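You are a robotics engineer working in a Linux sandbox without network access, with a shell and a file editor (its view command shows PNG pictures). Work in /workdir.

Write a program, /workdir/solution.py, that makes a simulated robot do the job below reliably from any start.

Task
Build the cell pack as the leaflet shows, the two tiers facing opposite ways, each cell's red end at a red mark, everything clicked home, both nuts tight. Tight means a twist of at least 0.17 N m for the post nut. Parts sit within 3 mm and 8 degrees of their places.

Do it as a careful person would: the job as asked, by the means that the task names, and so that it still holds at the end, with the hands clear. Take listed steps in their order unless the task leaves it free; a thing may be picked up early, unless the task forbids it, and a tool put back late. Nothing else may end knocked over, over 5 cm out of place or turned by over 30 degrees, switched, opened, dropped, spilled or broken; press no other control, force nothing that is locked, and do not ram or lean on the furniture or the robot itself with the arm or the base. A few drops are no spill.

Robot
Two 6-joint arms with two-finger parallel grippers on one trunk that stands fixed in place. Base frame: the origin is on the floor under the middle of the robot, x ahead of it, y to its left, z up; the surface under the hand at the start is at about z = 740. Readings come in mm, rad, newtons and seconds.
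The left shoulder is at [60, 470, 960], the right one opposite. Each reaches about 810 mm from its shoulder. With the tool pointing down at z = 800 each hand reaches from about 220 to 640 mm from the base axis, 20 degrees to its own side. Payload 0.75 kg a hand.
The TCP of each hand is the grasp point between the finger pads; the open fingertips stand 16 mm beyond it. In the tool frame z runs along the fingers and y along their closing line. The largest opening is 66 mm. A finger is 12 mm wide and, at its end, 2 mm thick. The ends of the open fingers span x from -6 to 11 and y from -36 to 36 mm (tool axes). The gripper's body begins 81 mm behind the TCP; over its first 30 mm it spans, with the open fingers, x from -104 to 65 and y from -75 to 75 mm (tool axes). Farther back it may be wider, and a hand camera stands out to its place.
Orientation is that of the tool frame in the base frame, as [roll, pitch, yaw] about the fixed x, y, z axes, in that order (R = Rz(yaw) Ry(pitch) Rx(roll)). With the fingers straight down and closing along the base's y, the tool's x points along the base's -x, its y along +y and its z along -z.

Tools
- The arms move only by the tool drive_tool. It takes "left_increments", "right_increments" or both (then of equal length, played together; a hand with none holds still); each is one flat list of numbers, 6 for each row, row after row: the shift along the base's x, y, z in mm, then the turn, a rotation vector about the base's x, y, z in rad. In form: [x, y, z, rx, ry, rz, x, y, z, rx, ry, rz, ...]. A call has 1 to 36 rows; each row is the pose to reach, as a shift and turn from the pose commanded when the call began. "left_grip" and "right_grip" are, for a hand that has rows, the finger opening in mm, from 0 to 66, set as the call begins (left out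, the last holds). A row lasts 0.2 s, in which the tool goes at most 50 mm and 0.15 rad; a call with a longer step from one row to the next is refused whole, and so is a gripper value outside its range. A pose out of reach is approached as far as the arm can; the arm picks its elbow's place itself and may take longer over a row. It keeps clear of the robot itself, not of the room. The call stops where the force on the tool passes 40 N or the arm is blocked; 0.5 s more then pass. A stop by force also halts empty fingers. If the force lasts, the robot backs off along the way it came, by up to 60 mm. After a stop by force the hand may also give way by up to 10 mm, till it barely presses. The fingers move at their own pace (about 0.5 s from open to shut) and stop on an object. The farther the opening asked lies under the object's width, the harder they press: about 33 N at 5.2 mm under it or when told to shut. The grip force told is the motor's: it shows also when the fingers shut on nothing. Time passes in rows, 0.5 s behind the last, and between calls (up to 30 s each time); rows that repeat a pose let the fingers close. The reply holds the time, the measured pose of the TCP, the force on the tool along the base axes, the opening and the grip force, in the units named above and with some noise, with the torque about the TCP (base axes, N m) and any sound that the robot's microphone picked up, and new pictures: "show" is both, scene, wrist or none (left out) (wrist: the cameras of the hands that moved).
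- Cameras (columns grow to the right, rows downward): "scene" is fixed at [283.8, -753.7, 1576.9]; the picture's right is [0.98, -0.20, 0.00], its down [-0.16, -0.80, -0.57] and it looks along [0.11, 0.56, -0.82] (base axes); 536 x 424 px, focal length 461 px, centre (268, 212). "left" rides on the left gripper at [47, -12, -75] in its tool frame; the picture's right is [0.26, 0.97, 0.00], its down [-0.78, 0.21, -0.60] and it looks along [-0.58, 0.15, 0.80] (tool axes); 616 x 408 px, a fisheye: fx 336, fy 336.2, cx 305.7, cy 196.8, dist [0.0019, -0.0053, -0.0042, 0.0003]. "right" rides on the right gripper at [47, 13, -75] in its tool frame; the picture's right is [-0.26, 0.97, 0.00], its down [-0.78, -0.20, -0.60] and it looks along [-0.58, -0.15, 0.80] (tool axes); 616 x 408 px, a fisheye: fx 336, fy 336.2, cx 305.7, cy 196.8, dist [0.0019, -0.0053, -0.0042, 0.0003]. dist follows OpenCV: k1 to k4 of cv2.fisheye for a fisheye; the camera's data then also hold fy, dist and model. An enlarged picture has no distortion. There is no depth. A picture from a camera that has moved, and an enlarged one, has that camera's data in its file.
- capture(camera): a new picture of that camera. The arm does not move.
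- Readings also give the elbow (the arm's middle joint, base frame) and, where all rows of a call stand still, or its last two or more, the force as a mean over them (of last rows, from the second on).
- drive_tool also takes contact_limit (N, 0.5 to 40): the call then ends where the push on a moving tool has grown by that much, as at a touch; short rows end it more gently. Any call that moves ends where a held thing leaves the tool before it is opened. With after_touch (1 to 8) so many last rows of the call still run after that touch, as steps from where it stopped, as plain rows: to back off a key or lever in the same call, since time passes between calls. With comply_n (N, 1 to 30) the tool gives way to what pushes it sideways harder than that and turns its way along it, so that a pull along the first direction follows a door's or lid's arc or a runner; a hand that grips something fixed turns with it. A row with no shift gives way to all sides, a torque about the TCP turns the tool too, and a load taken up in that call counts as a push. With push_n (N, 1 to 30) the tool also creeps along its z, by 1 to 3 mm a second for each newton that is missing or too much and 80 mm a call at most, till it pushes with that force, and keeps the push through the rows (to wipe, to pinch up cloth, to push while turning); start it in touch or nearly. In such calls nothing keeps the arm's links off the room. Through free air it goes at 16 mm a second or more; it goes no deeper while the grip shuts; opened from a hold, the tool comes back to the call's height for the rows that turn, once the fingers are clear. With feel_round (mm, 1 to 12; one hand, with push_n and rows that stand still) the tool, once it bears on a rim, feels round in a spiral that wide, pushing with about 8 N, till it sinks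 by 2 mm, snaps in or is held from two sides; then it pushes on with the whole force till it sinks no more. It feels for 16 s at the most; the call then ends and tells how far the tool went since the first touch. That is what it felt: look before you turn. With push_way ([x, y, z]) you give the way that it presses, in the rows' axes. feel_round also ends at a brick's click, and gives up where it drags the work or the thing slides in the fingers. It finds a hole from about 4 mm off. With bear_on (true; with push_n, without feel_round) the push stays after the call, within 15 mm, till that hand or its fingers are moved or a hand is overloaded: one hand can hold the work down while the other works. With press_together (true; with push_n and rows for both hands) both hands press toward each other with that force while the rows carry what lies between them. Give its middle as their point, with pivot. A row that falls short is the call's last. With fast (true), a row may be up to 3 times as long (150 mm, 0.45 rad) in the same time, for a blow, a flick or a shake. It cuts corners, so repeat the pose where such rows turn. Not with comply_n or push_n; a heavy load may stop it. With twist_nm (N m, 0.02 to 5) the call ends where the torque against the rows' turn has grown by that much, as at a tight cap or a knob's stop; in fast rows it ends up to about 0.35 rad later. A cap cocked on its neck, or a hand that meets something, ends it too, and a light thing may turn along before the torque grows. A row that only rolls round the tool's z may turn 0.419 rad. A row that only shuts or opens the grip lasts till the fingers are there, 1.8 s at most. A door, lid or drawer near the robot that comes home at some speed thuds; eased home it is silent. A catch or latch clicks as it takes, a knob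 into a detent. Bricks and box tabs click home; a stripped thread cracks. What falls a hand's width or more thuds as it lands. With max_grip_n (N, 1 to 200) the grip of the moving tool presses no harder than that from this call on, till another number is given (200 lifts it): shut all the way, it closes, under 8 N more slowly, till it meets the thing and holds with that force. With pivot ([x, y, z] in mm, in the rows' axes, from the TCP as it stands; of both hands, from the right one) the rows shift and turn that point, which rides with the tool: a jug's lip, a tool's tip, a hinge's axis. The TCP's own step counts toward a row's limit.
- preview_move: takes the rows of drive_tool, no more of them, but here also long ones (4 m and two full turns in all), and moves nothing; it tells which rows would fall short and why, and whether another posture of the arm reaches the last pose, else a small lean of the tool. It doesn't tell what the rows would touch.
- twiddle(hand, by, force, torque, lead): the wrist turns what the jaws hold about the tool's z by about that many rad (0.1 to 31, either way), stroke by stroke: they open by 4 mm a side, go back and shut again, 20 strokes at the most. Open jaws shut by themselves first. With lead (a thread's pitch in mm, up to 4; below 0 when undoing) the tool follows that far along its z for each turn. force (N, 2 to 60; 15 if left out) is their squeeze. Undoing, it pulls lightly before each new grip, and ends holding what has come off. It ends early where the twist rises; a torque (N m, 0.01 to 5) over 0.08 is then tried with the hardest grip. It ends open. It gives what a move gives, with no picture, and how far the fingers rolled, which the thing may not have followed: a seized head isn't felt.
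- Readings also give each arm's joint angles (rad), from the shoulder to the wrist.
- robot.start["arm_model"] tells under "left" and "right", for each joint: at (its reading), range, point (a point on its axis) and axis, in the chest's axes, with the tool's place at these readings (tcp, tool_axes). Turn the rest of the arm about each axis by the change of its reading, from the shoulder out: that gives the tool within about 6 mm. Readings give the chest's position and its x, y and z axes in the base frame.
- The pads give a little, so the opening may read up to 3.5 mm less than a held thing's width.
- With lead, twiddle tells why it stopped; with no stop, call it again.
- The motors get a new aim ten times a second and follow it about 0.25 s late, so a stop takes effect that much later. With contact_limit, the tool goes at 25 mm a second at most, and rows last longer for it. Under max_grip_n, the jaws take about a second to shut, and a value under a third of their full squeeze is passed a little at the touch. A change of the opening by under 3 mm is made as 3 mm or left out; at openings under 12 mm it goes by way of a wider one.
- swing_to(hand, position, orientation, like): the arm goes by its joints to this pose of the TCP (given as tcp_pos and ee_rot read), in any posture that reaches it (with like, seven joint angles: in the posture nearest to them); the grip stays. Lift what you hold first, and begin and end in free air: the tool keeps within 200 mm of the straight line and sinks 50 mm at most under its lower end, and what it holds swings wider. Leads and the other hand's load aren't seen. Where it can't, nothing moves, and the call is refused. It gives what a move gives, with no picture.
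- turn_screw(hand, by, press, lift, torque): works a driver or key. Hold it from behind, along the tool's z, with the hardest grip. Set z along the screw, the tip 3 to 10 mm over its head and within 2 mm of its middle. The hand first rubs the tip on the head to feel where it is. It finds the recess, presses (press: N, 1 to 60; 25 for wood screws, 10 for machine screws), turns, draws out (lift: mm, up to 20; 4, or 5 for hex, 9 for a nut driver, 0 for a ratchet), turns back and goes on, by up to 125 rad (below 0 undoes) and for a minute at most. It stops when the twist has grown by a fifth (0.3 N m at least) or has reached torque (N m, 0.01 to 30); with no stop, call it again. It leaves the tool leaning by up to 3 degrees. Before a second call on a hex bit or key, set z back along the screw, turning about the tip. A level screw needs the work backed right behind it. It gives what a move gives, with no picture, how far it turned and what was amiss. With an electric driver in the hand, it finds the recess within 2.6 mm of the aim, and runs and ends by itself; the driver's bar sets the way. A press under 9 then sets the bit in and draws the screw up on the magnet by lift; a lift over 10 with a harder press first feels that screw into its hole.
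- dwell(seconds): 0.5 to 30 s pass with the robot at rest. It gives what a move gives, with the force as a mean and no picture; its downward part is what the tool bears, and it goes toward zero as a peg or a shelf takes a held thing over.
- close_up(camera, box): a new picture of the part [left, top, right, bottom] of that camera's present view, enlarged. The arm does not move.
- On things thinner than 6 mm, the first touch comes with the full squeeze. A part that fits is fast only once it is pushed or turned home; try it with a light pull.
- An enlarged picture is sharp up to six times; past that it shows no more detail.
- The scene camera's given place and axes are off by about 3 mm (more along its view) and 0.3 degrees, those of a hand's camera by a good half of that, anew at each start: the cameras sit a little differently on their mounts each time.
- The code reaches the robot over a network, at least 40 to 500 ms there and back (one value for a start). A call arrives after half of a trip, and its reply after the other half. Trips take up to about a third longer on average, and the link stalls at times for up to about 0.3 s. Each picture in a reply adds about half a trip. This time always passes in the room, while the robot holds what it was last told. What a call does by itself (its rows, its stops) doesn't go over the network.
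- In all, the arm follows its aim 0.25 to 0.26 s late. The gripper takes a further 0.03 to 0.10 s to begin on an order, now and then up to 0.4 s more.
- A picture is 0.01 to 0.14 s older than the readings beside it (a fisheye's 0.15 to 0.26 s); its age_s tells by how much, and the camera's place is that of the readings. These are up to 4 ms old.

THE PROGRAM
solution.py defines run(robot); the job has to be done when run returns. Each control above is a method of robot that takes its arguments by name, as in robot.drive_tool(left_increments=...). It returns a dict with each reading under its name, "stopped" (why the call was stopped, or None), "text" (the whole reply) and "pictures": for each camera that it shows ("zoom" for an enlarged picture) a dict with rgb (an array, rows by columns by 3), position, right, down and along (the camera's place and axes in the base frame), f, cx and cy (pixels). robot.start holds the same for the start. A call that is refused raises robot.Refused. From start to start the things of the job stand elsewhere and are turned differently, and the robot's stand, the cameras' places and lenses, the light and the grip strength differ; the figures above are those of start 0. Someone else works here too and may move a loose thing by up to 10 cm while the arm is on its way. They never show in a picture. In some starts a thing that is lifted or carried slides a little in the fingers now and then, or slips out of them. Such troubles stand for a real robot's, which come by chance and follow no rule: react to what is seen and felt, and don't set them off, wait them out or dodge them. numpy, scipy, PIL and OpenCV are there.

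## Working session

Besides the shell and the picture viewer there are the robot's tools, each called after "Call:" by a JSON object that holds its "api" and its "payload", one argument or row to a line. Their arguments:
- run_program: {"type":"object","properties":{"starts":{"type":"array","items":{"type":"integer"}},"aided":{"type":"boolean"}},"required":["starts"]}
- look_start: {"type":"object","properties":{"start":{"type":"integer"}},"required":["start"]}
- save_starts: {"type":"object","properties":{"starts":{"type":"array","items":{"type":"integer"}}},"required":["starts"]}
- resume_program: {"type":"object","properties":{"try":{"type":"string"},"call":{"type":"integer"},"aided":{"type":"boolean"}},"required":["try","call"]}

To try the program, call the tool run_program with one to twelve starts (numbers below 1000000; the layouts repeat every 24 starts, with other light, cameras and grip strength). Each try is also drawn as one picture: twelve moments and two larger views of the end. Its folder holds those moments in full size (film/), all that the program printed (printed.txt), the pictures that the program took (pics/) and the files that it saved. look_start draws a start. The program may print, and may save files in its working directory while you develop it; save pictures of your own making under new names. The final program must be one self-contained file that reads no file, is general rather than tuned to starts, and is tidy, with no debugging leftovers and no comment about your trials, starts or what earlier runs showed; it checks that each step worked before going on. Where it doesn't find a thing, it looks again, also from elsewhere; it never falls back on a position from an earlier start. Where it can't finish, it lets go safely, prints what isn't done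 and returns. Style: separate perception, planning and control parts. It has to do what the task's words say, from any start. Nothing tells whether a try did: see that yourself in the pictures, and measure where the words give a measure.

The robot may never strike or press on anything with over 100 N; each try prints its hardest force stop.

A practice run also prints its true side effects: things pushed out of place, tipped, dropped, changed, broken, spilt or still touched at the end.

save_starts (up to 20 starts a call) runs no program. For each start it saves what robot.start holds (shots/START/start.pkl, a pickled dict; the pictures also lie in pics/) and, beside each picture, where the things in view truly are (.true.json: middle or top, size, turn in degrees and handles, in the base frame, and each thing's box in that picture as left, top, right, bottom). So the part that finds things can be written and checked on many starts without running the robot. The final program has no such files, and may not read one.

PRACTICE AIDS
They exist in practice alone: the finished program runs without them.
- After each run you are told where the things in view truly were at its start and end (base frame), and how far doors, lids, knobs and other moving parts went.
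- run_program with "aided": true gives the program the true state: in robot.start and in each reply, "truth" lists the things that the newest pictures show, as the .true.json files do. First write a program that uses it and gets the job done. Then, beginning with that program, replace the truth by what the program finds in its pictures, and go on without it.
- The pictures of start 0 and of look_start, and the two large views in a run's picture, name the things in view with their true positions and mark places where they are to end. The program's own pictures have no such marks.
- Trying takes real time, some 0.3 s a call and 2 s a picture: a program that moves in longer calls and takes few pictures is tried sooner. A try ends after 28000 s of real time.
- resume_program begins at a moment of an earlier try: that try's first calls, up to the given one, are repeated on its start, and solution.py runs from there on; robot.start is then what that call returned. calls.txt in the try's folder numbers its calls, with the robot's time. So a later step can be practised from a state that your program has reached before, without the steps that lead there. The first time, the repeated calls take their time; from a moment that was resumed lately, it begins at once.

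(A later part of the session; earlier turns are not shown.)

```bash
cd /workdir; cat src/a_*.py src/b_*.py
```

```text
from functools import lru_cache
from itertools import product

import cv2
import numpy as np
from scipy.spatial import ConvexHull
from scipy.spatial.transform import Rotation

# =====================================================================================
# Geometry: a pose is a 4 x 4 matrix, lengths are in mm, angles in rad
# =====================================================================================

EX, EY, EZ = np.eye(3)
DEG = np.pi / 180


def unit(v):
    return v / np.maximum(np.linalg.norm(v, axis=-1, keepdims=True), 1e-12)


def wrap(angle, period=2 * np.pi):
    return (angle + period / 2) % period - period / 2


def rot(vector):
    return cv2.Rodrigues(np.asarray(vector, float).copy())[0]


def rotvec(matrix):
    return Rotation.from_matrix(matrix).as_rotvec()


def pose(place=(0, 0, 0), turn=None):
    out = np.eye(4)
    out[:3, 3] = place
    if turn is not None:
        out[:3, :3] = turn
    return out


def shift(x=0.0, y=0.0, z=0.0):
    return pose((x, y, z))


def spin(vector):
    return pose(turn=rot(vector))


def flat(x, y, z, yaw):
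    return pose((x, y, z), rot(EZ * yaw))


def inv(a):
    return pose(-a[:3, :3].T @ a[:3, 3], a[:3, :3].T)


def apply(a, points):
    return np.asarray(points, float) @ a[:3, :3].T + a[:3, 3]


def nudge(a, step):
    """The pose shifted by step[:3] and turned by step[3:] about its own origin, in the outer axes."""
    return pose(a[:3, 3] + step[:3], rot(step[3:]) @ a[:3, :3])


def between(a, b):
    """The step with which nudge takes a to b."""
    return np.r_[b[:3, 3] - a[:3, 3], rotvec(b[:3, :3] @ a[:3, :3].T)]


def ramp(value, zero, one):
    return np.clip((value - zero) / (one - zero), 0, 1)


def heading(v):
    return float(np.arctan2(v[1], v[0]))


class Solid:
    """A convex body of one colour: its face planes and its edges."""

    def __init__(self, points, colour, traced=True):
        points = np.asarray(points, float)
        hull = ConvexHull(points)
        self.colour, self.traced = colour, traced
        self.points, self.triangles = points[hull.vertices], points[hull.simplices]
        _, first = np.unique(hull.equations.round(4) + 0.0, axis=0, return_index=True)
        self.planes = hull.equations[first]
        self.middle = (self.points.min(0) + self.points.max(0)) / 2
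        self.radius = np.linalg.norm(self.points - self.middle, axis=1).max()
        edges = []
        for i, (corners, others) in enumerate(zip(hull.simplices, hull.neighbors)):
            for k, j in enumerate(others):
                if j > i and hull.equations[i, :3] @ hull.equations[j, :3] < 0.9999:
                    a, b = np.delete(corners, k)
                    edges.append([points[a], points[b], hull.equations[i, :3], hull.equations[j, :3]])
        self.edges = np.array(edges)

    def hit(self, origin, rays):
        """The distance along each ray to the body (inf for a miss) and the normal there."""
        rate = rays @ self.planes[:, :3].T
        rate[np.abs(rate) < 1e-9] = 1e-9
        when = -(self.planes[:, :3] @ origin + self.planes[:, 3]) / rate
        entries = np.where(rate < 0, when, -np.inf)
        enter, leave = entries.max(1), np.where(rate > 0, when, np.inf).min(1)
        return np.where((enter < leave) & (enter > 0), enter, np.inf), self.planes[entries.argmax(1), :3]

    def distance(self, points):
        """A lower bound of each point's distance from the body, negative inside."""
        return (points @ self.planes[:, :3].T + self.planes[:, 3]).max(-1)


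def moved(solids, place):
    return [Solid(apply(place, solid.points), solid.colour, solid.traced) for solid in solids]


def corners(xs, ys, zs):
    return np.array([(x, y, z) for x in xs for y in ys for z in zs], float)


def box(xs, ys, zs, colour, bevel=0.0, traced=True):
    points = corners(xs, ys, zs)
    if bevel:
        inward = bevel * np.sign(points.mean(0) - points)
        points = np.vstack([points + inward * keep for keep in 1 - np.eye(3)])
    return Solid(points, colour, traced)


def rod(middle, axis, radius, span, colour, sides=24, traced=True):
    """A cylinder along one of the axes (0, 1 or 2)."""
    angles = np.arange(sides) * 2 * np.pi / sides
    radius *= 2 / (1 + np.cos(np.pi / sides))
    ring = np.array([(end, radius * np.cos(a), radius * np.sin(a)) for end in span for a in angles])
    return Solid(np.roll(ring, axis, axis=1) + middle, colour, traced)


def around(middle, size):
    return middle - size / 2, middle + size / 2


def thinned(points, spacing):
    return points[np.unique(np.round(points / spacing).astype(int), axis=0, return_index=True)[1]]


def skin(solids, spacing):
    """Points all over the surfaces of solids, their corners among them."""
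    points = [solid.points for solid in solids]
    for triangle in np.concatenate([solid.triangles for solid in solids]):
        count = int(np.linalg.norm(triangle - np.roll(triangle, 1, 0), axis=1).max() / spacing) + 1
        a, b = np.triu_indices(count + 1)
        points.append(np.stack([a, b - a, count - b], 1) @ triangle / count)
    return thinned(np.vstack(points), spacing)


# =====================================================================================
# The parts. The pack's frame has its origin under the middle between the posts, x away
# from the robot, y along the posts' line and z up.
# =====================================================================================

WHITE, RED, YELLOW, GREEN = (230, 230, 230), (210, 40, 40), (230, 190, 30), (40, 160, 70)
TEAL, BRASS, STEEL, SLATE = (30, 160, 170), (190, 140, 30), (170, 170, 170), (75, 78, 92)
DARK, BLACK, GROUND, FINGER = (45, 45, 50), (15, 15, 15), (150, 150, 150), (1, 2, 3)
MAT_BLUE, WOOD, SMOKE = (145, 155, 180), (215, 200, 160), (105, 120, 145)

MAT_Z, TABLE_Z, RISER = 750.0, 740.0, 8.0
ROW_PITCH, MAT_SPAN, TABLE_SPAN = 270.0, ((-206.5, 118.5), (-399.5, 399.5)), ((-272, 400), (-750, 750))
BAYS = (-73.5, -46.5, -19.5, 19.5, 46.5, 73.5)
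PLATE, TIER, BAY_FLOOR = 4.0, 22.6, 2.9
POST_Y, POST_TOP = 99.0, 64.0
CELL_RADIUS, CELL_LENGTH = 9.15, 65.0
DECK_TOP, BLOCK_TOP, SOCKET_TOP = 5.0, 18.9, 16.0
SOCKET_AT, SLOT_Y = (-28.0, -56.0), 19.0
NUT_TOP, BLADE, NOSE = 17.0, 11.5, 9.0
FUSE_SIZE, PLUG_SIZE, COVER_SIZE = (8.9, 28.8, 21.3), (9.8, 16.6, 19.6), (20.0, 80.0, 40.2)


def mark(xs, ys, z, colour):
    return box(xs, ys, (z, z + 0.05), colour)


def tray_shape(z):
    """One tier of bays with its red marks at +x."""
    top, floor = z + TIER, z + BAY_FLOOR
    solids = [box((-44, 44), (-87, 87), (z, floor), WHITE), box((-34, 34), (-4.9, 4.9), (z, top - 0.3), WHITE)]
    for side in (-1, 1):
        wall = ((44, z), (44, top), (34.8, top), (32.9, top - 3.1), (32.9, z))
        solids.append(Solid([(side * x, y, h) for x, h in wall for y in (-87, 87)], WHITE))
        solids.append(box((-16, 16), (side * 87, side * 111), (z, top), WHITE))
    divider = ((9.6, z), (9.6, z + 11.9), (11.6, z + 14.5), (13.5, z + 14.5), (13.5, z))
    for y in BAYS:
        solids += [Solid([(x, y + side * d, h) for d, h in divider for x in (-32.9, 32.9)], WHITE) for side in (-1, 1)]
        solids += [mark((35.5, 43.4), around(y, 22), top, RED), box((44, 44.05), around(y, 22), (z + 7.6, z + 20.8), RED),
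                   mark(around(20, 15), around(y, 4), floor, RED), mark(around(20, 4), around(y, 15), floor, RED)]
    return solids


def deck_shape():
    solids = [box((-44, 44), (-110.5, 110.5), (0, DECK_TOP), SLATE), box((-8, 8), (-38, 38), (DECK_TOP, BLOCK_TOP), DARK),
              mark((-24, -15), (-31, -7), DECK_TOP, GREEN), mark((-24, -15), (7, 31), DECK_TOP, YELLOW),
              box((16.1, 40), (-70, 70), (DECK_TOP, 6.4), GREEN),
              box(around(SOCKET_AT[0], 12.1), around(SOCKET_AT[1], 19.1), (DECK_TOP, SOCKET_TOP), YELLOW)]
    solids += [box(around(27.5, 10.8), around(y, 9.9), (6.4, 8.5), DARK) for y in (-55, -40, -10, 25, 40, 55)]
    for side in (-1, 1):
        solids.append(rod((0, side * 98.7, 0), 2, 4.1, (DECK_TOP, DECK_TOP + 0.05), BLACK))
        solids.append(mark(around(0, 5.7), around(side * SLOT_Y, 27.7), BLOCK_TOP, BLACK))
    return solids


def base_shape():
    posts = [rod((0, side * POST_Y, 0), 2, 2.9, (PLATE, POST_TOP - 1), STEEL, 12) for side in (-1, 1)]
    return tray_shape(PLATE) + posts + [box((-56.3, 49.7), (-118, 118), (0, PLATE), DARK), box((-55.8, -46), (41, 69), (PLATE, 15), YELLOW)]


def holder_shape():
    return tray_shape(0) + [rod((0, side * POST_Y, 0), 2, 3.9, (TIER, TIER + 0.05), BLACK) for side in (-1, 1)]


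def mat_shape():
    """The mat with its pegs and stands, and the table under it."""
    solids = [box(*MAT_SPAN, (TABLE_Z - MAT_Z, 0), MAT_BLUE), box(*TABLE_SPAN, (-40, TABLE_Z - MAT_Z), WOOD)]
    solids += [box(around(x, 7.8), around(side * (166 + 19 * k), 2.8), (0, 3.7), DARK)
               for x in (-125.2, -173.5) for side in (-1, 1) for k in range(12)]
    stands = ((-15.5, 12.5, 19.5, 10), (42, 9.6, 32.5, 13), (100.5, 9.6, 32.5, 13))
    return solids + [box(around(-173, thick), around(y, wide), (0, high), DARK) for y, thick, wide, high in stands]


def block(size, colour, bevel=0.0):
    return box(around(0, size[0]), around(0, size[1]), (0, size[2]), colour, bevel)


def fuse_shape(colour):
    return [block(FUSE_SIZE, colour, 0.5)] + [box((-0.5, 0.5), (side * 4.5, side * 12.5), (-BLADE, 0), STEEL) for side in (-1, 1)]


def cover_shape():
    points = block(np.add(COVER_SIZE, (0, 0, 1)), SMOKE, 1.0).points - EZ
    return [Solid(points[points[:, 2] > -0.5], SMOKE)]


class Grip:
    """A place to hold a part by. The fingers come down the frame's z, close along its y and reach `depths` below it.

    The point `centre` of the pads (along the tool's x) goes to one of the `spots` on the frame's x.
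    """

    def __init__(self, frame, width, depths, spots=(0,), centre=3.6):
        self.frame, self.width, self.depths, self.spots, self.centre = frame, width, depths, spots, centre


def block_grips(size, axes):
    """Grips on a block from each of its sides, closing along some of its axes."""
    size, grips = np.array(size), []
    for up in np.vstack([np.eye(3), -np.eye(3)]):
        for across in (np.eye(3)[axis] for axis in axes if not up[axis]):
            along = np.cross(across, up)
            height, length = np.abs(up) @ size, np.abs(along) @ size
            depth = min(height / 2 - 0.7, 6.0)
            frame = pose(EZ * size[2] / 2 + up * max(height / 2 - 9, 0), np.stack([along, across, up], 1))
            grips.append(Grip(frame, across @ size, (depth, depth - 3), np.linspace(-1, 1, 3 if length < 30 else 5) * (length / 2 - 7)))
    return grips


class Kind:
    """A sort of part: its shape, its grips, its first solids' tints, the turns in which it rests and those that leave it the same."""

    def __init__(self, name, shape, grips=(), tints=(), rests=((0, 0, 0),), twins=((0, 0, 0),), squeeze=200.0, convincing=0.7):
        self.name, self.shape, self.grips, self.tints, self.squeeze, self.convincing = name, shape, grips, tints, squeeze, convincing
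        self.skin = skin(shape, 4.0) if grips else None
        self.cores = [solid.middle + 0.7 * (skin([solid], solid.radius / 4) - solid.middle) for solid in shape[:len(tints)]]
        self.twins = np.array([spin(turn) for turn in twins])
        self.rests = [self.resting(spin(turn)) for turn in rests]

    def resting(self, turned):
        """The pose in which the part, so turned, lies centred on the level z = 0."""
        points = apply(turned, np.vstack([solid.points for solid in self.shape]))
        middle = (points.min(0) + points.max(0)) / 2
        return shift(-middle[0], -middle[1], -points[:, 2].min()) @ turned


IS_RED, IS_GOLD, IS_GREEN, IS_TEAL = range(4)
QUARTER = np.pi / 2
UPRIGHT, ON_FACE, ON_END, UPSIDE_DOWN = (0, 0, 0), (0, QUARTER, 0), (QUARTER, 0, 0), (0, np.pi, 0)
EITHER_WAY = ((0, 0, 0), (0, 0, np.pi))

MAT = Kind('mat', mat_shape())
BASE = Kind('base', base_shape(), [Grip(shift(z=PLATE + TIER - 3.8), 9.8, (3.3,), (-12, -6, 0, 6, 12))])
HOLDER = Kind('upper holder', holder_shape(), [Grip(flat(x, y, TIER - 9, QUARTER), 11.0, (7.0, 3.0), (-1.5, 0, 1.5))
                                             for x in (-38.5, 38.5) for y in BAYS[2:4]])
DECK = Kind('fuse deck', deck_shape(), [Grip(flat(0, 0, BLOCK_TOP - 7, QUARTER), 16.0, (5.0,), (-8, 0, 8))])
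CELL = Kind('cell', [rod((0, 0, 0), 0, CELL_RADIUS, (-31.75, 16.75), TEAL), rod((0, 0, 0), 0, CELL_RADIUS, (16.75, 31.75), RED)],
            [Grip(np.eye(4), 2 * CELL_RADIUS, (4.0,), (-16, -8, 0, 8, 16))], (IS_TEAL, IS_RED),
            twins=[EX * angle * DEG for angle in (0, -5, 5, -10, 10, -20, 20, -32, 32)])
NUT = Kind('nut', [rod((0, 0, 0), 2, 11.15, (8, NUT_TOP), BRASS), rod((0, 0, 0), 2, 6.8, (0, 8), BRASS),
                   rod((0, 0, 0), 2, 3.28, (NUT_TOP, NUT_TOP + 0.05), BLACK)],
           [Grip(shift(z=12.5), 22.5, (7.5,), centre=0.0)], (IS_GOLD,), twins=[EZ * angle * DEG for angle in range(0, 360, 20)], convincing=0.45)
YELLOW_FUSE, GREEN_FUSE = (Kind(name, fuse_shape(colour), block_grips(FUSE_SIZE, (0, 1)), (tint,), (ON_FACE, ON_END), EITHER_WAY)
                           for name, colour, tint in (('yellow fuse', YELLOW, IS_GOLD), ('green fuse', GREEN, IS_GREEN)))
PLUG = Kind('plug', [block(PLUG_SIZE, RED, 0.9), box(around(0, 5.5), around(0, 12.7), (-NOSE, 0), YELLOW, 0.2)],
            block_grips(PLUG_SIZE, (0, 1)), (IS_RED, IS_GOLD), (ON_FACE, ON_END), EITHER_WAY)
COVER = Kind('cover', cover_shape(), block_grips(COVER_SIZE, (0, 2)), (), (ON_FACE, UPRIGHT, UPSIDE_DOWN, ON_END), EITHER_WAY, 15.0, 0.6)

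STOCK = {CELL: 12, NUT: 2, YELLOW_FUSE: 1, GREEN_FUSE: 1, PLUG: 1}

# Room to leave for the leaflet behind the mat and the cloth beside it.
SURROUNDINGS = [box((135, 400), (-235, 235), (-10, 350), WHITE), box((-40, 400), (-800, -425), (-10, 60), DARK)]


class Seat:
    """A part's `home` in the pack. Its `guides` meet the pack `entry` above that, and it may be let go up to `give` above it."""

    def __init__(self, name, kind, home, entry, guides, give=0.0):
        self.name, self.kind, self.home, self.entry, self.guides, self.give = name, kind, home, entry, np.array(guides, float), give
        self.shape = moved(kind.shape, home)


def cell_seats(tier, z, yaw):
    return [Seat(f'{tier} cell {k + 1}', CELL, flat(0, BAYS[k], z + BAY_FLOOR + CELL_RADIUS, yaw), 20.0, [(-32, 0, 0), (32, 0, 0)], 10.5)
            for k in (5, 4, 0, 1, 2, 3)]


HOLDER_Z, DECK_Z = PLATE + TIER, PLATE + 2 * TIER
HOLES, BLADES = [(0, -POST_Y, 0), (0, POST_Y, 0)], [(0, -8, -BLADE), (0, 8, -BLADE)]
LOWER_CELLS, UPPER_CELLS = cell_seats('lower', PLATE, 0), cell_seats('upper', HOLDER_Z, np.pi)
HOLDER_SEAT = Seat('upper holder', HOLDER, flat(0, 0, HOLDER_Z, np.pi), POST_TOP - HOLDER_Z, HOLES)
DECK_SEAT = Seat('fuse deck', DECK, shift(z=DECK_Z), POST_TOP - DECK_Z, HOLES)
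NUT_SEATS = [Seat(f'{side} nut', NUT, shift(0, y, DECK_Z + DECK_TOP), POST_TOP - DECK_Z - DECK_TOP, [(0, 0, 0)])
             for side, y in (('left', POST_Y), ('right', -POST_Y))]
FUSE_SEATS = [Seat(kind.name, kind, shift(0, y, DECK_Z + BLOCK_TOP), BLADE, BLADES) for kind, y in ((YELLOW_FUSE, SLOT_Y), (GREEN_FUSE, -SLOT_Y))]
COVER_SEAT = Seat('cover', COVER, shift(z=DECK_Z + DECK_TOP), BLOCK_TOP - DECK_TOP, [(0, -38, 0), (0, 38, 0)])
PLUG_SEAT = Seat('plug', PLUG, shift(*SOCKET_AT, DECK_Z + SOCKET_TOP), NOSE, [(0, -5, -NOSE), (0, 5, -NOSE)])
```

```bash
cd /workdir; cat src/c_*.py src/d_*.py
```

```text
# =====================================================================================
# Perception: pictures, and fitting the parts' shapes to them
# =====================================================================================

class Picture:
    """One picture with its lens, the best known pose of its `camera`, and the `screens` that hide a part of it."""

    def __init__(self, data):
        self.rgb, self.screens = data['rgb'], []
        self.height, self.width = self.rgb.shape[:2]
        self.focal = np.array([data['f'], data.get('fy', data['f'])], float)
        self.centre = np.array([data['cx'], data['cy']], float) - 0.5
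        self.dist = np.array(data['dist']) if data.get('model') == 'fisheye' else None
        axes = np.array([data['right'], data['down'], data['along']]).T
        self.camera = pose(data['position'], Rotation.from_matrix(axes).as_matrix())
        self._channels = None

    def _bent(self, angle):
        return angle * np.polyval(np.r_[self.dist[::-1], 1], angle ** 2)

    def project(self, points):
        """Pixels of points that are given in the camera's frame."""
        if self.dist is None:
            return points[..., :2] / np.maximum(points[..., 2:], 1e-3) * self.focal + self.centre
        off = np.maximum(np.linalg.norm(points[..., :2], axis=-1, keepdims=True), 1e-9)
        angle = np.minimum(np.arctan2(off, points[..., 2:]), 1.5)
        return points[..., :2] / off * self._bent(angle) * self.focal + self.centre

    def rays(self, pixels):
        """Unit rays through pixels, in the camera's frame."""
        plane = (np.asarray(pixels, float) - self.centre) / self.focal
        if self.dist is None:
            return unit(np.concatenate([plane, np.ones_like(plane[..., :1])], -1))
        bent = np.maximum(np.linalg.norm(plane, axis=-1, keepdims=True), 1e-9)
        angle = bent
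        for _ in range(4):
            angle = angle + bent - self._bent(angle)
        return np.concatenate([plane / bent * np.sin(angle), np.cos(angle)], -1)

    def pixels(self, points):
        return self.project(apply(inv(self.camera), points))

    def on_level(self, pixels, z):
        """Where the rays through pixels meet the level z."""
        rays = self.rays(pixels) @ self.camera[:3, :3].T
        return self.camera[:3, 3] + rays * (z - self.camera[2, 3]) / np.minimum(rays[..., 2:], -1e-3)

    def inside(self, pixels, border=0):
        return ((pixels >= border) & (pixels <= np.array([self.width, self.height]) - 1 - border)).all(-1)

    @property
    def channels(self):
        """Brightness, red against green, and yellow against blue."""
        if self._channels is None:
            self._channels = opponent(cv2.GaussianBlur(self.rgb.astype(np.float32), (0, 0), 0.7))
        return self._channels

    def sample(self, pixels, layers=None):
        flat_pixels = np.ascontiguousarray(pixels.reshape(len(pixels), -1, 2), np.float32)
        values = cv2.remap(self.channels if layers is None else layers, flat_pixels, None, cv2.INTER_LINEAR,
                           borderMode=cv2.BORDER_REPLICATE)
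        return values.reshape(pixels.shape[:-1] + (-1,))

    def clear(self, pixels, others=()):
        """Whether pixels lie in the picture, beside the screens and beside other (solids, pose) pairs."""
        bodies = self.screens + [(solids, inv(self.camera) @ place) for solids, place in others]
        return self.inside(pixels) & np.isinf(cast(bodies, self.rays(pixels.reshape(-1, 2)))[0]).reshape(pixels.shape[:-1])

    def scale(self, point):
        """Pixels for each mm at a point."""
        return self.focal[0] / np.linalg.norm(point - self.camera[:3, 3])

    def silhouette(self, solids, place, margin):
        """A mask of the pixels on a shape or within a margin (mm) of it."""
        mask = np.zeros((self.height, self.width), np.uint8)
        for solid in solids:
            ends = solid.edges[:, :2]
            points = apply(place, np.linspace(ends[:, 0], ends[:, 1], int(solid.radius / 12) + 2).reshape(-1, 3))
            points = points[(points - self.camera[:3, 3]) @ self.camera[:3, 2] > 10]
            if len(points):
                outline = cv2.convexHull(np.clip(self.pixels(points), -2000, 3000).round().astype(np.int32))
                cv2.fillConvexPoly(mask, outline, 1)
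                if margin:
                    cv2.polylines(mask, [outline], True, 1, int(2 * margin * self.scale(points.mean(0))) + 1)
        return mask > 0


def opponent(rgb):
    r, g, b = np.moveaxis(np.asarray(rgb, np.float32), -1, 0)
    return np.stack([(r + g + b) / 3, r - g, (r + g) / 2 - b], -1)


def tints(rgb):
    """How red, gold, green and teal each pixel is, from 0 to 1."""
    hue, saturation, value = cv2.split(cv2.cvtColor(np.asarray(rgb, np.float32) / 255, cv2.COLOR_RGB2HSV))
    saturation, wood = saturation * (1 + ramp(value, 0.93, 1)), 0.25 * ramp(hue, 50, 42)
    return ramp(value, 0.1, 0.18)[..., None] * np.stack([
        ramp(np.abs(wrap(hue + 3, 360)), 24, 16) * ramp(saturation, 0.2, 0.4),
        ramp(np.abs(hue - 51), 17, 12) * ramp(saturation - wood, 0.25, 0.4),
        ramp(np.abs(hue - 134), 32, 22) * ramp(saturation, 0.12, 0.3),
        ramp(np.abs(hue - 184), 18, 12) * ramp(saturation, 0.25, 0.42)], -1).astype(np.float32)


def cast(bodies, rays):
    """For rays from the camera: the depth, colour and normal of the nearest of (solids, pose) pairs."""
    depth = np.full(len(rays), np.inf)
    colour = np.tile(np.array(GROUND, float), (len(rays), 1))
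    normal = np.zeros((len(rays), 3))
    for solids, place in bodies:
        origin, local = inv(place)[:3, 3], rays @ place[:3, :3]
        for solid in solids:
            towards = solid.middle - origin
            near = np.flatnonzero(towards @ towards - (local @ towards) ** 2 < solid.radius ** 2)
            if len(near):
                far, facing = solid.hit(origin, local[near])
                nearer = far < depth[near]
                chosen = near[nearer]
                depth[chosen], colour[chosen] = far[nearer], solid.colour
                normal[chosen] = facing[nearer] @ place[:3, :3].T
    return depth, colour, normal


def visible_edges(picture, solids, place, others=(), spacing=7.0):
    """Points on the edges of a shape that show in a picture.

    `place` and the poses in `others` are in the camera's frame. Returns the points (shape's frame),
    the edges' normals in the picture and the change of colour that is expected across them.
    """
    edges = np.concatenate([solid.edges for solid in solids if solid.traced])
    sight = edges[:, 0] - inv(place)[:3, 3]
    front = np.einsum('ij,ikj->ik', sight, edges[:, 2:]) < 0
    sharp = np.einsum('ij,ij->i', edges[:, 2], edges[:, 3]) < 0.5
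    edges = edges[(front[:, 0] != front[:, 1]) | (sharp & front[:, 0])]
    ends = apply(place, edges[:, :2])
    length = np.linalg.norm(np.diff(picture.project(ends), axis=1)[:, 0], axis=1)
    counts = np.where((length > 2.5) & (ends[:, :, 2].min(1) > 5), np.clip(length / spacing, 1, 60), 0).astype(int)
    which = np.repeat(np.arange(len(edges)), counts)
    part = (np.arange(len(which)) - np.repeat(np.cumsum(counts) - counts, counts) + 0.5) / counts[which]
    along = edges[which, 1] - edges[which, 0]
    points = edges[which, 0] + along * part[:, None]
    pixels = picture.project(apply(place, points))
    keep = picture.inside(pixels, 4)
    points, pixels, along = points[keep], pixels[keep], along[keep]
    tangent = unit(picture.project(apply(place, points + 0.1 * unit(along))) - pixels)
    normal = np.stack([-tangent[:, 1], tangent[:, 0]], 1)
    probes = np.concatenate([pixels + side * normal for side in (-0.8, 0.8, -3, 3)])
    depth, colour, facing = (v.reshape((4, len(points)) + v.shape[1:])
                             for v in cast([(solids, place), *others], picture.rays(probes)))
    own = np.linalg.norm(apply(place, points), axis=1)
    change = opponent(colour[1]) - opponent(colour[0])
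    distinct = (np.abs(change).sum(1) > 1) | (np.einsum('ij,ij->i', facing[0], facing[1]) < 0.7)
    hidden = (colour == FINGER).all(2).any(0) | (np.maximum(depth[0], depth[1]) < own - 1) \
        | (np.abs(depth[:2] - own).min(0) > 0.012 * own + 1)
    keep = distinct & ~hidden
    return points[keep], normal[keep], change[keep]


def match_edges(picture, pixels, normal, change, reach):
    """How far along its normal each edge point really lies (pixels), and how clearly it shows (0 to 1)."""
    steps = np.arange(-np.ceil(reach) - 2, np.ceil(reach) + 3)
    tangent = np.stack([normal[:, 1], -normal[:, 0]], 1)
    grid = pixels[:, None, None] + steps[:, None, None] * normal[:, None, None] \
        + np.array([-2, 0, 2])[:, None] * tangent[:, None, None]
    profile = picture.sample(grid).mean(2)
    slope = (profile[:, 2:] - profile[:, :-2]) / 2
    tinted = np.linalg.norm(change[:, 1:], axis=1) > 45
    signed = np.abs(change[:, 0]) > 70
    by_light = np.where(signed[:, None], slope[..., 0] * np.sign(change[:, :1]), np.abs(slope[..., 0]))
    by_light = by_light - np.linalg.norm(slope[..., 1:], axis=-1)
    strength = np.where(tinted[:, None], np.einsum('ijk,ik->ij', slope[..., 1:], unit(change[:, 1:])), by_light)
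    left, middle, right = strength[:, :-2], strength[:, 1:-1], strength[:, 2:]
    clarity = np.where((middle >= left) & (middle > right) & (middle > 1.5), middle / (middle + 8), 0)
    best = (clarity * np.exp(-0.7 * (steps[2:-2] / reach) ** 2)).argmax(1)
    left, middle, right, clarity = (v[np.arange(len(best)), best] for v in (left, middle, right, clarity))
    offset = steps[2:-2][best] + 0.5 * (left - right) / np.minimum(left - 2 * middle + right, -1e-6)
    return np.where(clarity > 0, offset, 0), clarity, tinted


class Fit:
    """A fitted pose, how much of the expected outline was found, and the pose's information matrix."""

    def __init__(self, place, share=0.0, count=0, information=None):
        self.place, self.share, self.count = place, share, count
        self.information = np.zeros((6, 6)) if information is None else information


def fit_shape(pictures, solids, place, spread, others=(), reach=4.0, spacing=7.0, axes=np.eye(3)):
    """Move a shape till its edges lie on those in the pictures.

    `spread` is how far the guess `place` may be off (six standard deviations, along and about `axes`),
    `reach` how far the search for edges begins (mm).
    """
    guess, prior = place, np.kron(np.eye(2), axes) / np.square(spread) @ np.kron(np.eye(2), axes).T
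    result = Fit(place)
    for stage in (1.0, 0.7, 0.4, 0.2, 0.1):
        found = []
        for picture in pictures:
            view = inv(picture.camera)
            points, normal, change = visible_edges(picture, solids, view @ place,
                                                   [(s, view @ p) for s, p in others] + picture.screens, spacing)
            if len(points):
                seen = apply(view @ place, points)
                scale = picture.focal[0] / np.median(np.linalg.norm(seen, axis=1))
                pixels, limit = picture.project(seen), max(2.5, reach * stage * scale)
                offset, clarity, tinted = match_edges(picture, pixels, normal, change, limit)
                found.append((picture, points, normal, (pixels * normal).sum(1) + offset,
                              clarity * np.where(tinted, 1, 0.4), np.where(tinted, 1, 0.4), limit))
        if not found:
            return Fit(guess)
        for inner in range(4):
            matrix, vector, good, total, count = np.zeros((6, 6)), np.zeros(6), 0.0, 0.0, 0
            for picture, points, normal, target, weight, worth, limit in found:
                world = apply(place, points)
                pixels = picture.pixels(world)
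                rate = np.stack([((picture.pixels(world + 0.01 * e) - pixels) * normal).sum(1) for e in np.eye(3)], 1)
                rate = np.hstack([rate, np.cross(world - place[:3, 3], rate)]) / 0.01
                miss = target - (pixels * normal).sum(1)
                trust = weight / (1 + (miss / max(0.8, limit / (2 + inner))) ** 2) ** 2 / 4
                matrix += rate.T @ (rate * trust[:, None])
                vector += rate.T @ (trust * miss)
                close = (np.abs(miss) < 1.5) & (weight > 0)
                good, total, count = good + worth[close].sum(), total + worth.sum(), count + int(close.sum())
            place = nudge(place, np.linalg.solve(matrix + prior, vector + prior @ between(place, guess)))
        result = Fit(place, good / total, count, matrix)
    return result


def search_shape(picture, solids, place, level, size, reach, yaws, step, others=()):
    """Slide and turn a shape on its level till its colours match the picture's best. Returns the match and the pose.

    `size` is half the shape's extent and `reach` how far it may slide (both along x and y). `others` are left out of the picture.
    """
    def grid(half):
        xs, ys = (np.arange(-n, n + 1) * step for n in np.ceil(np.array(half) / step))
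        return np.stack(np.broadcast_arrays(xs[:, None] + place[0, 3], ys + place[1, 3], level), -1)

    def looks(rgb, known):
        light = rgb.mean(-1)
        light = (light - np.median(light[known])) / 250 if known.any() else 0 * light
        return (np.dstack([tints(rgb), light]) * known[..., None]).astype(np.float32)

    def correlate(a, b):
        return sum(cv2.matchTemplate(a[..., k], b[..., k], cv2.TM_CCORR) for k in range(a.shape[2]))

    view, window = inv(picture.camera), grid(size)
    pixels = picture.pixels(grid(np.add(size, reach)))
    known = picture.clear(pixels, others)
    seen = looks(picture.sample(pixels, picture.rgb).astype(np.float32), known)
    energy = correlate((seen ** 2).sum(-1, keepdims=True), np.ones(window.shape[:2] + (1,), np.float32))
    rays, best = unit(apply(view, window).reshape(-1, 3)), (-1.0, place)
    for yaw in yaws:
        turned = nudge(place, np.r_[0, 0, 0, 0, 0, yaw])
        drawn = looks(cast([(solids, view @ turned)], rays)[1].reshape(window.shape), np.ones(window.shape[:2], bool))
        match = correlate(seen, drawn) / np.sqrt((np.maximum(energy, 0) + 0.3 * (drawn ** 2).sum()) * (drawn ** 2).sum() + 1e-6)
        at = np.unravel_index(match.argmax(), match.shape)
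        if match[at] > best[0]:
            best = float(match[at]), shift(*((at - (np.array(match.shape) - 1) / 2) * step)) @ turned
    return best


def crisp_edges(picture):
    """For each pixel the slope of the logarithm of its warm light, at a fine scale and at a coarse one."""
    light = np.log(picture.rgb.astype(np.float32) @ np.float32([0.65, 0.35, 0]) + 20)
    return np.dstack([cv2.GaussianBlur(light, (0, 0), blur) for blur in (0.8, 2.4)])


def edge_field(picture, shown, grid):
    """On a level grid, how crisp an edge the picture has and its doubled angle, as a vector; and how well each point shows."""
    pixels = picture.pixels(grid)
    known = picture.inside(pixels, 4) & (picture.sample(pixels, shown.astype(np.float32))[..., 0] > 0.99)
    down, across = np.gradient(picture.sample(pixels, crisp_edges(picture)), axis=(0, 1))
    fine, coarse = np.moveaxis(down ** 2 + across ** 2, -1, 0)
    noise = 6 * np.median(fine[known]) if known.any() else 1.0
    crisp = np.maximum(fine - coarse, 0) / (fine + noise) / (fine + 1e-12)
    field = np.dstack([down[..., 0] ** 2 - across[..., 0] ** 2, 2 * down[..., 0] * across[..., 0]]) * crisp[..., None]
    worth = known * ramp(np.linalg.norm(grid - picture.camera[:3, 3], axis=-1), 450, 250)
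    return (field * worth[..., None]).astype(np.float32), worth.astype(np.float32)


def outline_template(sizes, yaw, step):
    """The edge field of a rectangle."""
    half = int(np.hypot(*sizes) / 2 / step) + 3
    points = np.stack(np.mgrid[-half:half + 1, -half:half + 1], -1) * step @ turns(2, yaw)[:2, :2]
    beyond = np.abs(points) - np.array(sizes) / 2 + 0.5
    sides = np.exp(-(beyond / 1.5) ** 2) * (beyond[..., ::-1] < 0)
    sides /= np.sqrt(sides.sum((0, 1)))
    weight = (sides[..., 0] - sides[..., 1]) / sides.sum()
    return (weight[..., None] * [np.cos(2 * yaw), np.sin(2 * yaw)]).astype(np.float32)


# =====================================================================================
# The robot: its hands' shape, its arms' kinematics and how their readings err
# =====================================================================================

TIP = np.array([3.6, 0.0, 16.2])
WIDEST = 66.0
DOWN = np.diag([-1.0, 1.0, -1.0])
UPPER_ARM, FOREARM, HAND_LENGTH = np.array([59.55, 0.0, 300.0]), 300.0, 199.7
JOINT_LOW = np.array([-3.054, -1.815, 0.45, -3.054, 0.2, -3.054])
JOINT_HIGH = np.array([3.054, 1.221, 3.106, 3.054, 2.199, 3.054])

# An arm's errors and their usual sizes: joint offsets, sag under gravity, link lengths,
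# the shift and tilt of its stand, the shift and turn of its camera.
OFFSETS, SAG, STRETCH, STAND, MOUNT = slice(0, 6), slice(6, 10), slice(10, 12), slice(12, 17), slice(17, 23)
ERROR_SIZES = np.r_[[2 * DEG] * 6, [0.6 * DEG] * 4, 2, 2, 3, 3, 3, [0.5 * DEG] * 2, [1.2] * 3, [0.2 * DEG] * 3]


def finger_points(side, gap, depths):
    """The corners of a finger's sections at some distances behind its tip, in the tool's frame."""
    return np.array([(x, side * (gap / 2 + y), TIP[2] - d) for d in depths
                     for x in (8.7 + 0.19 * d, -1.4 - 0.354 * d) for y in (0.1 * d - 0.2, min(1.3 + 0.46 * d, 27))])


def fingertip_shape(gap):
    solids = [Solid(finger_points(side, gap, (0, 42)), BLACK) for side in (-1, 1)]
    for solid in solids:
        solid.edges = solid.edges[solid.edges[:, :2, 2].max(1) > 0]
    return solids


def finger_shape(gap):
    """What the fingers hide from the hand's camera."""
    return [Solid(points, FINGER, traced=False) for side in (-1, 1)
            for points in (finger_points(side, gap, (0, 56, 85)),
                           corners((0, 32), side * (gap / 2 + np.array([5, 28])), (-46, -80)))]


@lru_cache(maxsize=None)
def hand_cloud(narrow, wide):
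    """Points on the fingertips at two openings, on the fingers' shanks, and on the hand's body."""
    tips = skin([Solid(finger_points(side, gap, (0, 18)), FINGER) for side in (-1, 1) for gap in {narrow, wide}], 2.0)
    shanks = skin(finger_shape(wide), 6.0)
    body = [box((-40, 40), (-75, 75), (-81, -130), FINGER), box((25, 66), (-30, 30), (-68, -110), FINGER),
            box((-104, -30), (-35, 35), (-85, -140), FINGER), box((-45, 45), (-45, 45), (-130, -230), FINGER)]
    return tips, shanks[shanks[:, 2] < TIP[2] - 18], skin(body, 20.0)


def turns(axis, angles):
    """Rotation matrices about one of the axes (0, 1 or 2), for an array of angles."""
    out = np.zeros(np.shape(angles) + (3, 3))
    a, b = (axis + 1) % 3, (axis + 2) % 3
    out[..., axis, axis] = 1
    out[..., a, a] = out[..., b, b] = np.cos(angles)
    out[..., b, a] = np.sin(angles)
    out[..., a, b] = -out[..., b, a]
    return out


def poses(places, rotations):
    out = np.zeros(np.broadcast_shapes(np.shape(places)[:-1], np.shape(rotations)[:-2]) + (4, 4))
    out[..., :3, :3], out[..., :3, 3], out[..., 3, 3] = rotations, places, 1
    return out


class Arm:
    """One arm's kinematics. Joint angles are as read; all methods take arrays of them or of poses."""

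    def __init__(self, side, given_mount):
        self.side, self.sign, self.given_mount = side, 1 if side == 'left' else -1, given_mount
        self.shoulder = np.array([60.0, 470.0 * self.sign, 960.0])
        self.errors = np.zeros(len(ERROR_SIZES))

    def chain(self, q, stretch=np.zeros(2)):
        """The tool's pose, and a point on each joint's axis and that axis."""
        swivel = turns(2, q[..., 0])
        upper, fore = swivel @ turns(1, q[..., 1]), swivel @ turns(1, q[..., 1] + q[..., 2])
        twisted = fore @ turns(2, q[..., 3])
        tool = twisted @ turns(1, q[..., 4]) @ turns(2, q[..., 5])
        elbow = self.shoulder + upper @ UPPER_ARM + upper[..., 2] * stretch[..., :1]
        wrist = elbow + fore[..., 2] * (FOREARM + stretch[..., 1:])
        shoulder = np.broadcast_to(self.shoulder, elbow.shape)
        return (poses(wrist + tool[..., 2] * HAND_LENGTH, tool),
                np.stack([shoulder, shoulder, elbow, wrist, wrist, wrist], -2),
                np.stack([swivel[..., 2], swivel[..., 1], swivel[..., 1], fore[..., 2], twisted[..., 1], tool[..., 2]], -2))

    def read_pose(self, q):
        return self.chain(q)[0]

    def loads(self, q):
        """How hard gravity turns each joint, in units of the hand's weight at a forearm's length."""
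        tool, points, axes = self.chain(q)
        masses = ((tool[..., :3, 3] - 100 * tool[..., :3, 2], 1.0, 5), (points[..., 3, :], 0.8, 2), (points[..., 2, :], 1.0, 1))
        levers = np.cross(-EZ, axes)
        return sum(weight * (levers * (at[..., None, :] - points)).sum(-1) * (np.arange(6) <= last)
                   for at, weight, last in masses) / FOREARM

    def true_pose(self, q, errors=None):
        errors = self.errors if errors is None else errors
        bent = q + errors[..., OFFSETS]
        bent[..., 1:5] += errors[..., SAG] * self.loads(q)[..., 1:5]
        stand = errors[..., STAND]
        lean = turns(0, stand[..., 3]) @ turns(1, stand[..., 4])
        return poses(stand[..., :3] + self.shoulder - lean @ self.shoulder, lean) @ self.chain(bent, errors[..., STRETCH])[0]

    def mount(self, errors=None):
        """The camera's true pose in the tool's frame."""
        off = (self.errors if errors is None else errors)[..., MOUNT]
        return self.given_mount @ poses(off[..., :3], turns(0, off[..., 3]) @ turns(1, off[..., 4]) @ turns(2, off[..., 5]))

    def read_joints(self, tools):
        """The joint angles at which the tool reads as given; a pose beyond reach gives a straight arm."""
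        wrist = tools[..., :3, 3] - HAND_LENGTH * tools[..., :3, 2] - self.shoulder
        upper, crook = np.linalg.norm(UPPER_ARM), np.arctan2(UPPER_ARM[0], UPPER_ARM[2])
        bend = np.arccos(np.clip(((wrist ** 2).sum(-1) - upper ** 2 - FOREARM ** 2) / (2 * upper * FOREARM), -1, 1))
        swivel = np.arctan2(wrist[..., 1], wrist[..., 0])
        lift = np.arctan2(np.hypot(wrist[..., 0], wrist[..., 1]), wrist[..., 2]) - crook \
            - np.arctan2(FOREARM * np.sin(bend), upper + FOREARM * np.cos(bend))
        m = turns(1, -(lift + bend + crook)) @ turns(2, -swivel) @ tools[..., :3, :3]
        return np.stack([swivel, lift, bend + crook, np.arctan2(m[..., 1, 2], m[..., 0, 2]),
                         np.arccos(np.clip(m[..., 2, 2], -1, 1)), np.arctan2(m[..., 2, 1], -m[..., 2, 0])], -1)

    def joints(self, tools, rounds=3):
        """The joint angles to be read when the tool truly is at the given poses."""
        q = self.read_joints(tools)
        for _ in range(rounds):
            q = self.read_joints(self.read_pose(q) @ np.linalg.inv(self.true_pose(q)) @ tools)
        return q

    def slack(self, q):
        """The least distance of a joint from the end of its useful range."""
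        return np.minimum(q - JOINT_LOW, JOINT_HIGH - q).min(-1)

    def rates(self, q, points):
        """How points that ride with the tool move with each joint: points by joints by 3, in mm for each rad."""
        tool, origins, axes = self.chain(q)
        return np.cross(axes, apply(tool, points)[:, None] - origins)


class Calibration:
    """Estimates the arms' errors together with the places of the level parts that their cameras have seen."""

    def __init__(self, arms):
        self.arms, self.places, self.guesses, self.sightings = arms, [], [], []

    def add_place(self, guess):
        self.places.append(guess)
        self.guesses.append(guess)
        return len(self.places) - 1

    def add_sighting(self, arm, q, camera, fit, index):
        """A fit of the part at place `index`, or with neither q nor index of the arm's own fingertips."""
        floor = np.diag(np.square([0.05] * 3 + [0.05 * DEG] * 3 if q is None else [0.3] * 3 + [0.15 * DEG] * 3))
        weight = np.linalg.inv(np.linalg.inv(6 * fit.information + 1e-6 * np.eye(6)) + floor)
        self.sightings.append((arm, q, inv(camera) @ fit.place, weight, index))

    def solve(self, rounds=3):
        count = len(ERROR_SIZES)
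        probes = np.vstack([np.zeros(count), np.diag(ERROR_SIZES) * 0.01])
        first = count * len(self.arms)
        sizes = np.r_[np.tile(ERROR_SIZES, len(self.arms)), np.tile([40, 40, 10 * DEG], len(self.places))]
        for _ in range(rounds):
            state = np.concatenate([arm.errors for arm in self.arms]
                                   + [between(g, p)[[0, 1, 5]] for g, p in zip(self.guesses, self.places)])
            matrix, vector, misses = np.diag(1 / sizes ** 2), -state / sizes ** 2, []
            for arm, q, seen, weight, index in self.sightings:
                errors = arm.errors + probes
                found = arm.mount(errors) @ seen if q is None else arm.true_pose(q, errors) @ arm.mount(errors) @ seen
                turned = found[1:, :3, :3] @ found[0, :3, :3].T
                rate = np.zeros((6, len(sizes)))
                at = count * self.arms.index(arm)
                rate[:, at:at + count] = np.vstack([(found[1:, :3, 3] - found[0, :3, 3]).T,
                                                    turned[:, (2, 0, 1), (1, 2, 0)].T]) / (ERROR_SIZES * 0.01)
                if index is not None:
                    rate[(0, 1, 5), first + 3 * index + np.arange(3)] = -1
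                miss = between(found[0], np.eye(4) if index is None else self.places[index])
                misses.append(miss @ weight @ miss)
                trusted = rate.T @ weight / (1 + misses[-1] / 15)
                matrix += trusted @ rate
                vector += trusted @ miss
            step = np.linalg.solve(matrix, vector)
            for k, arm in enumerate(self.arms):
                arm.errors = arm.errors + step[count * k:count * (k + 1)]
            self.places = [nudge(p, np.r_[x, y, 0, 0, 0, yaw]) for p, (x, y, yaw) in zip(self.places, step[first:].reshape(-1, 3))]
        return misses
```

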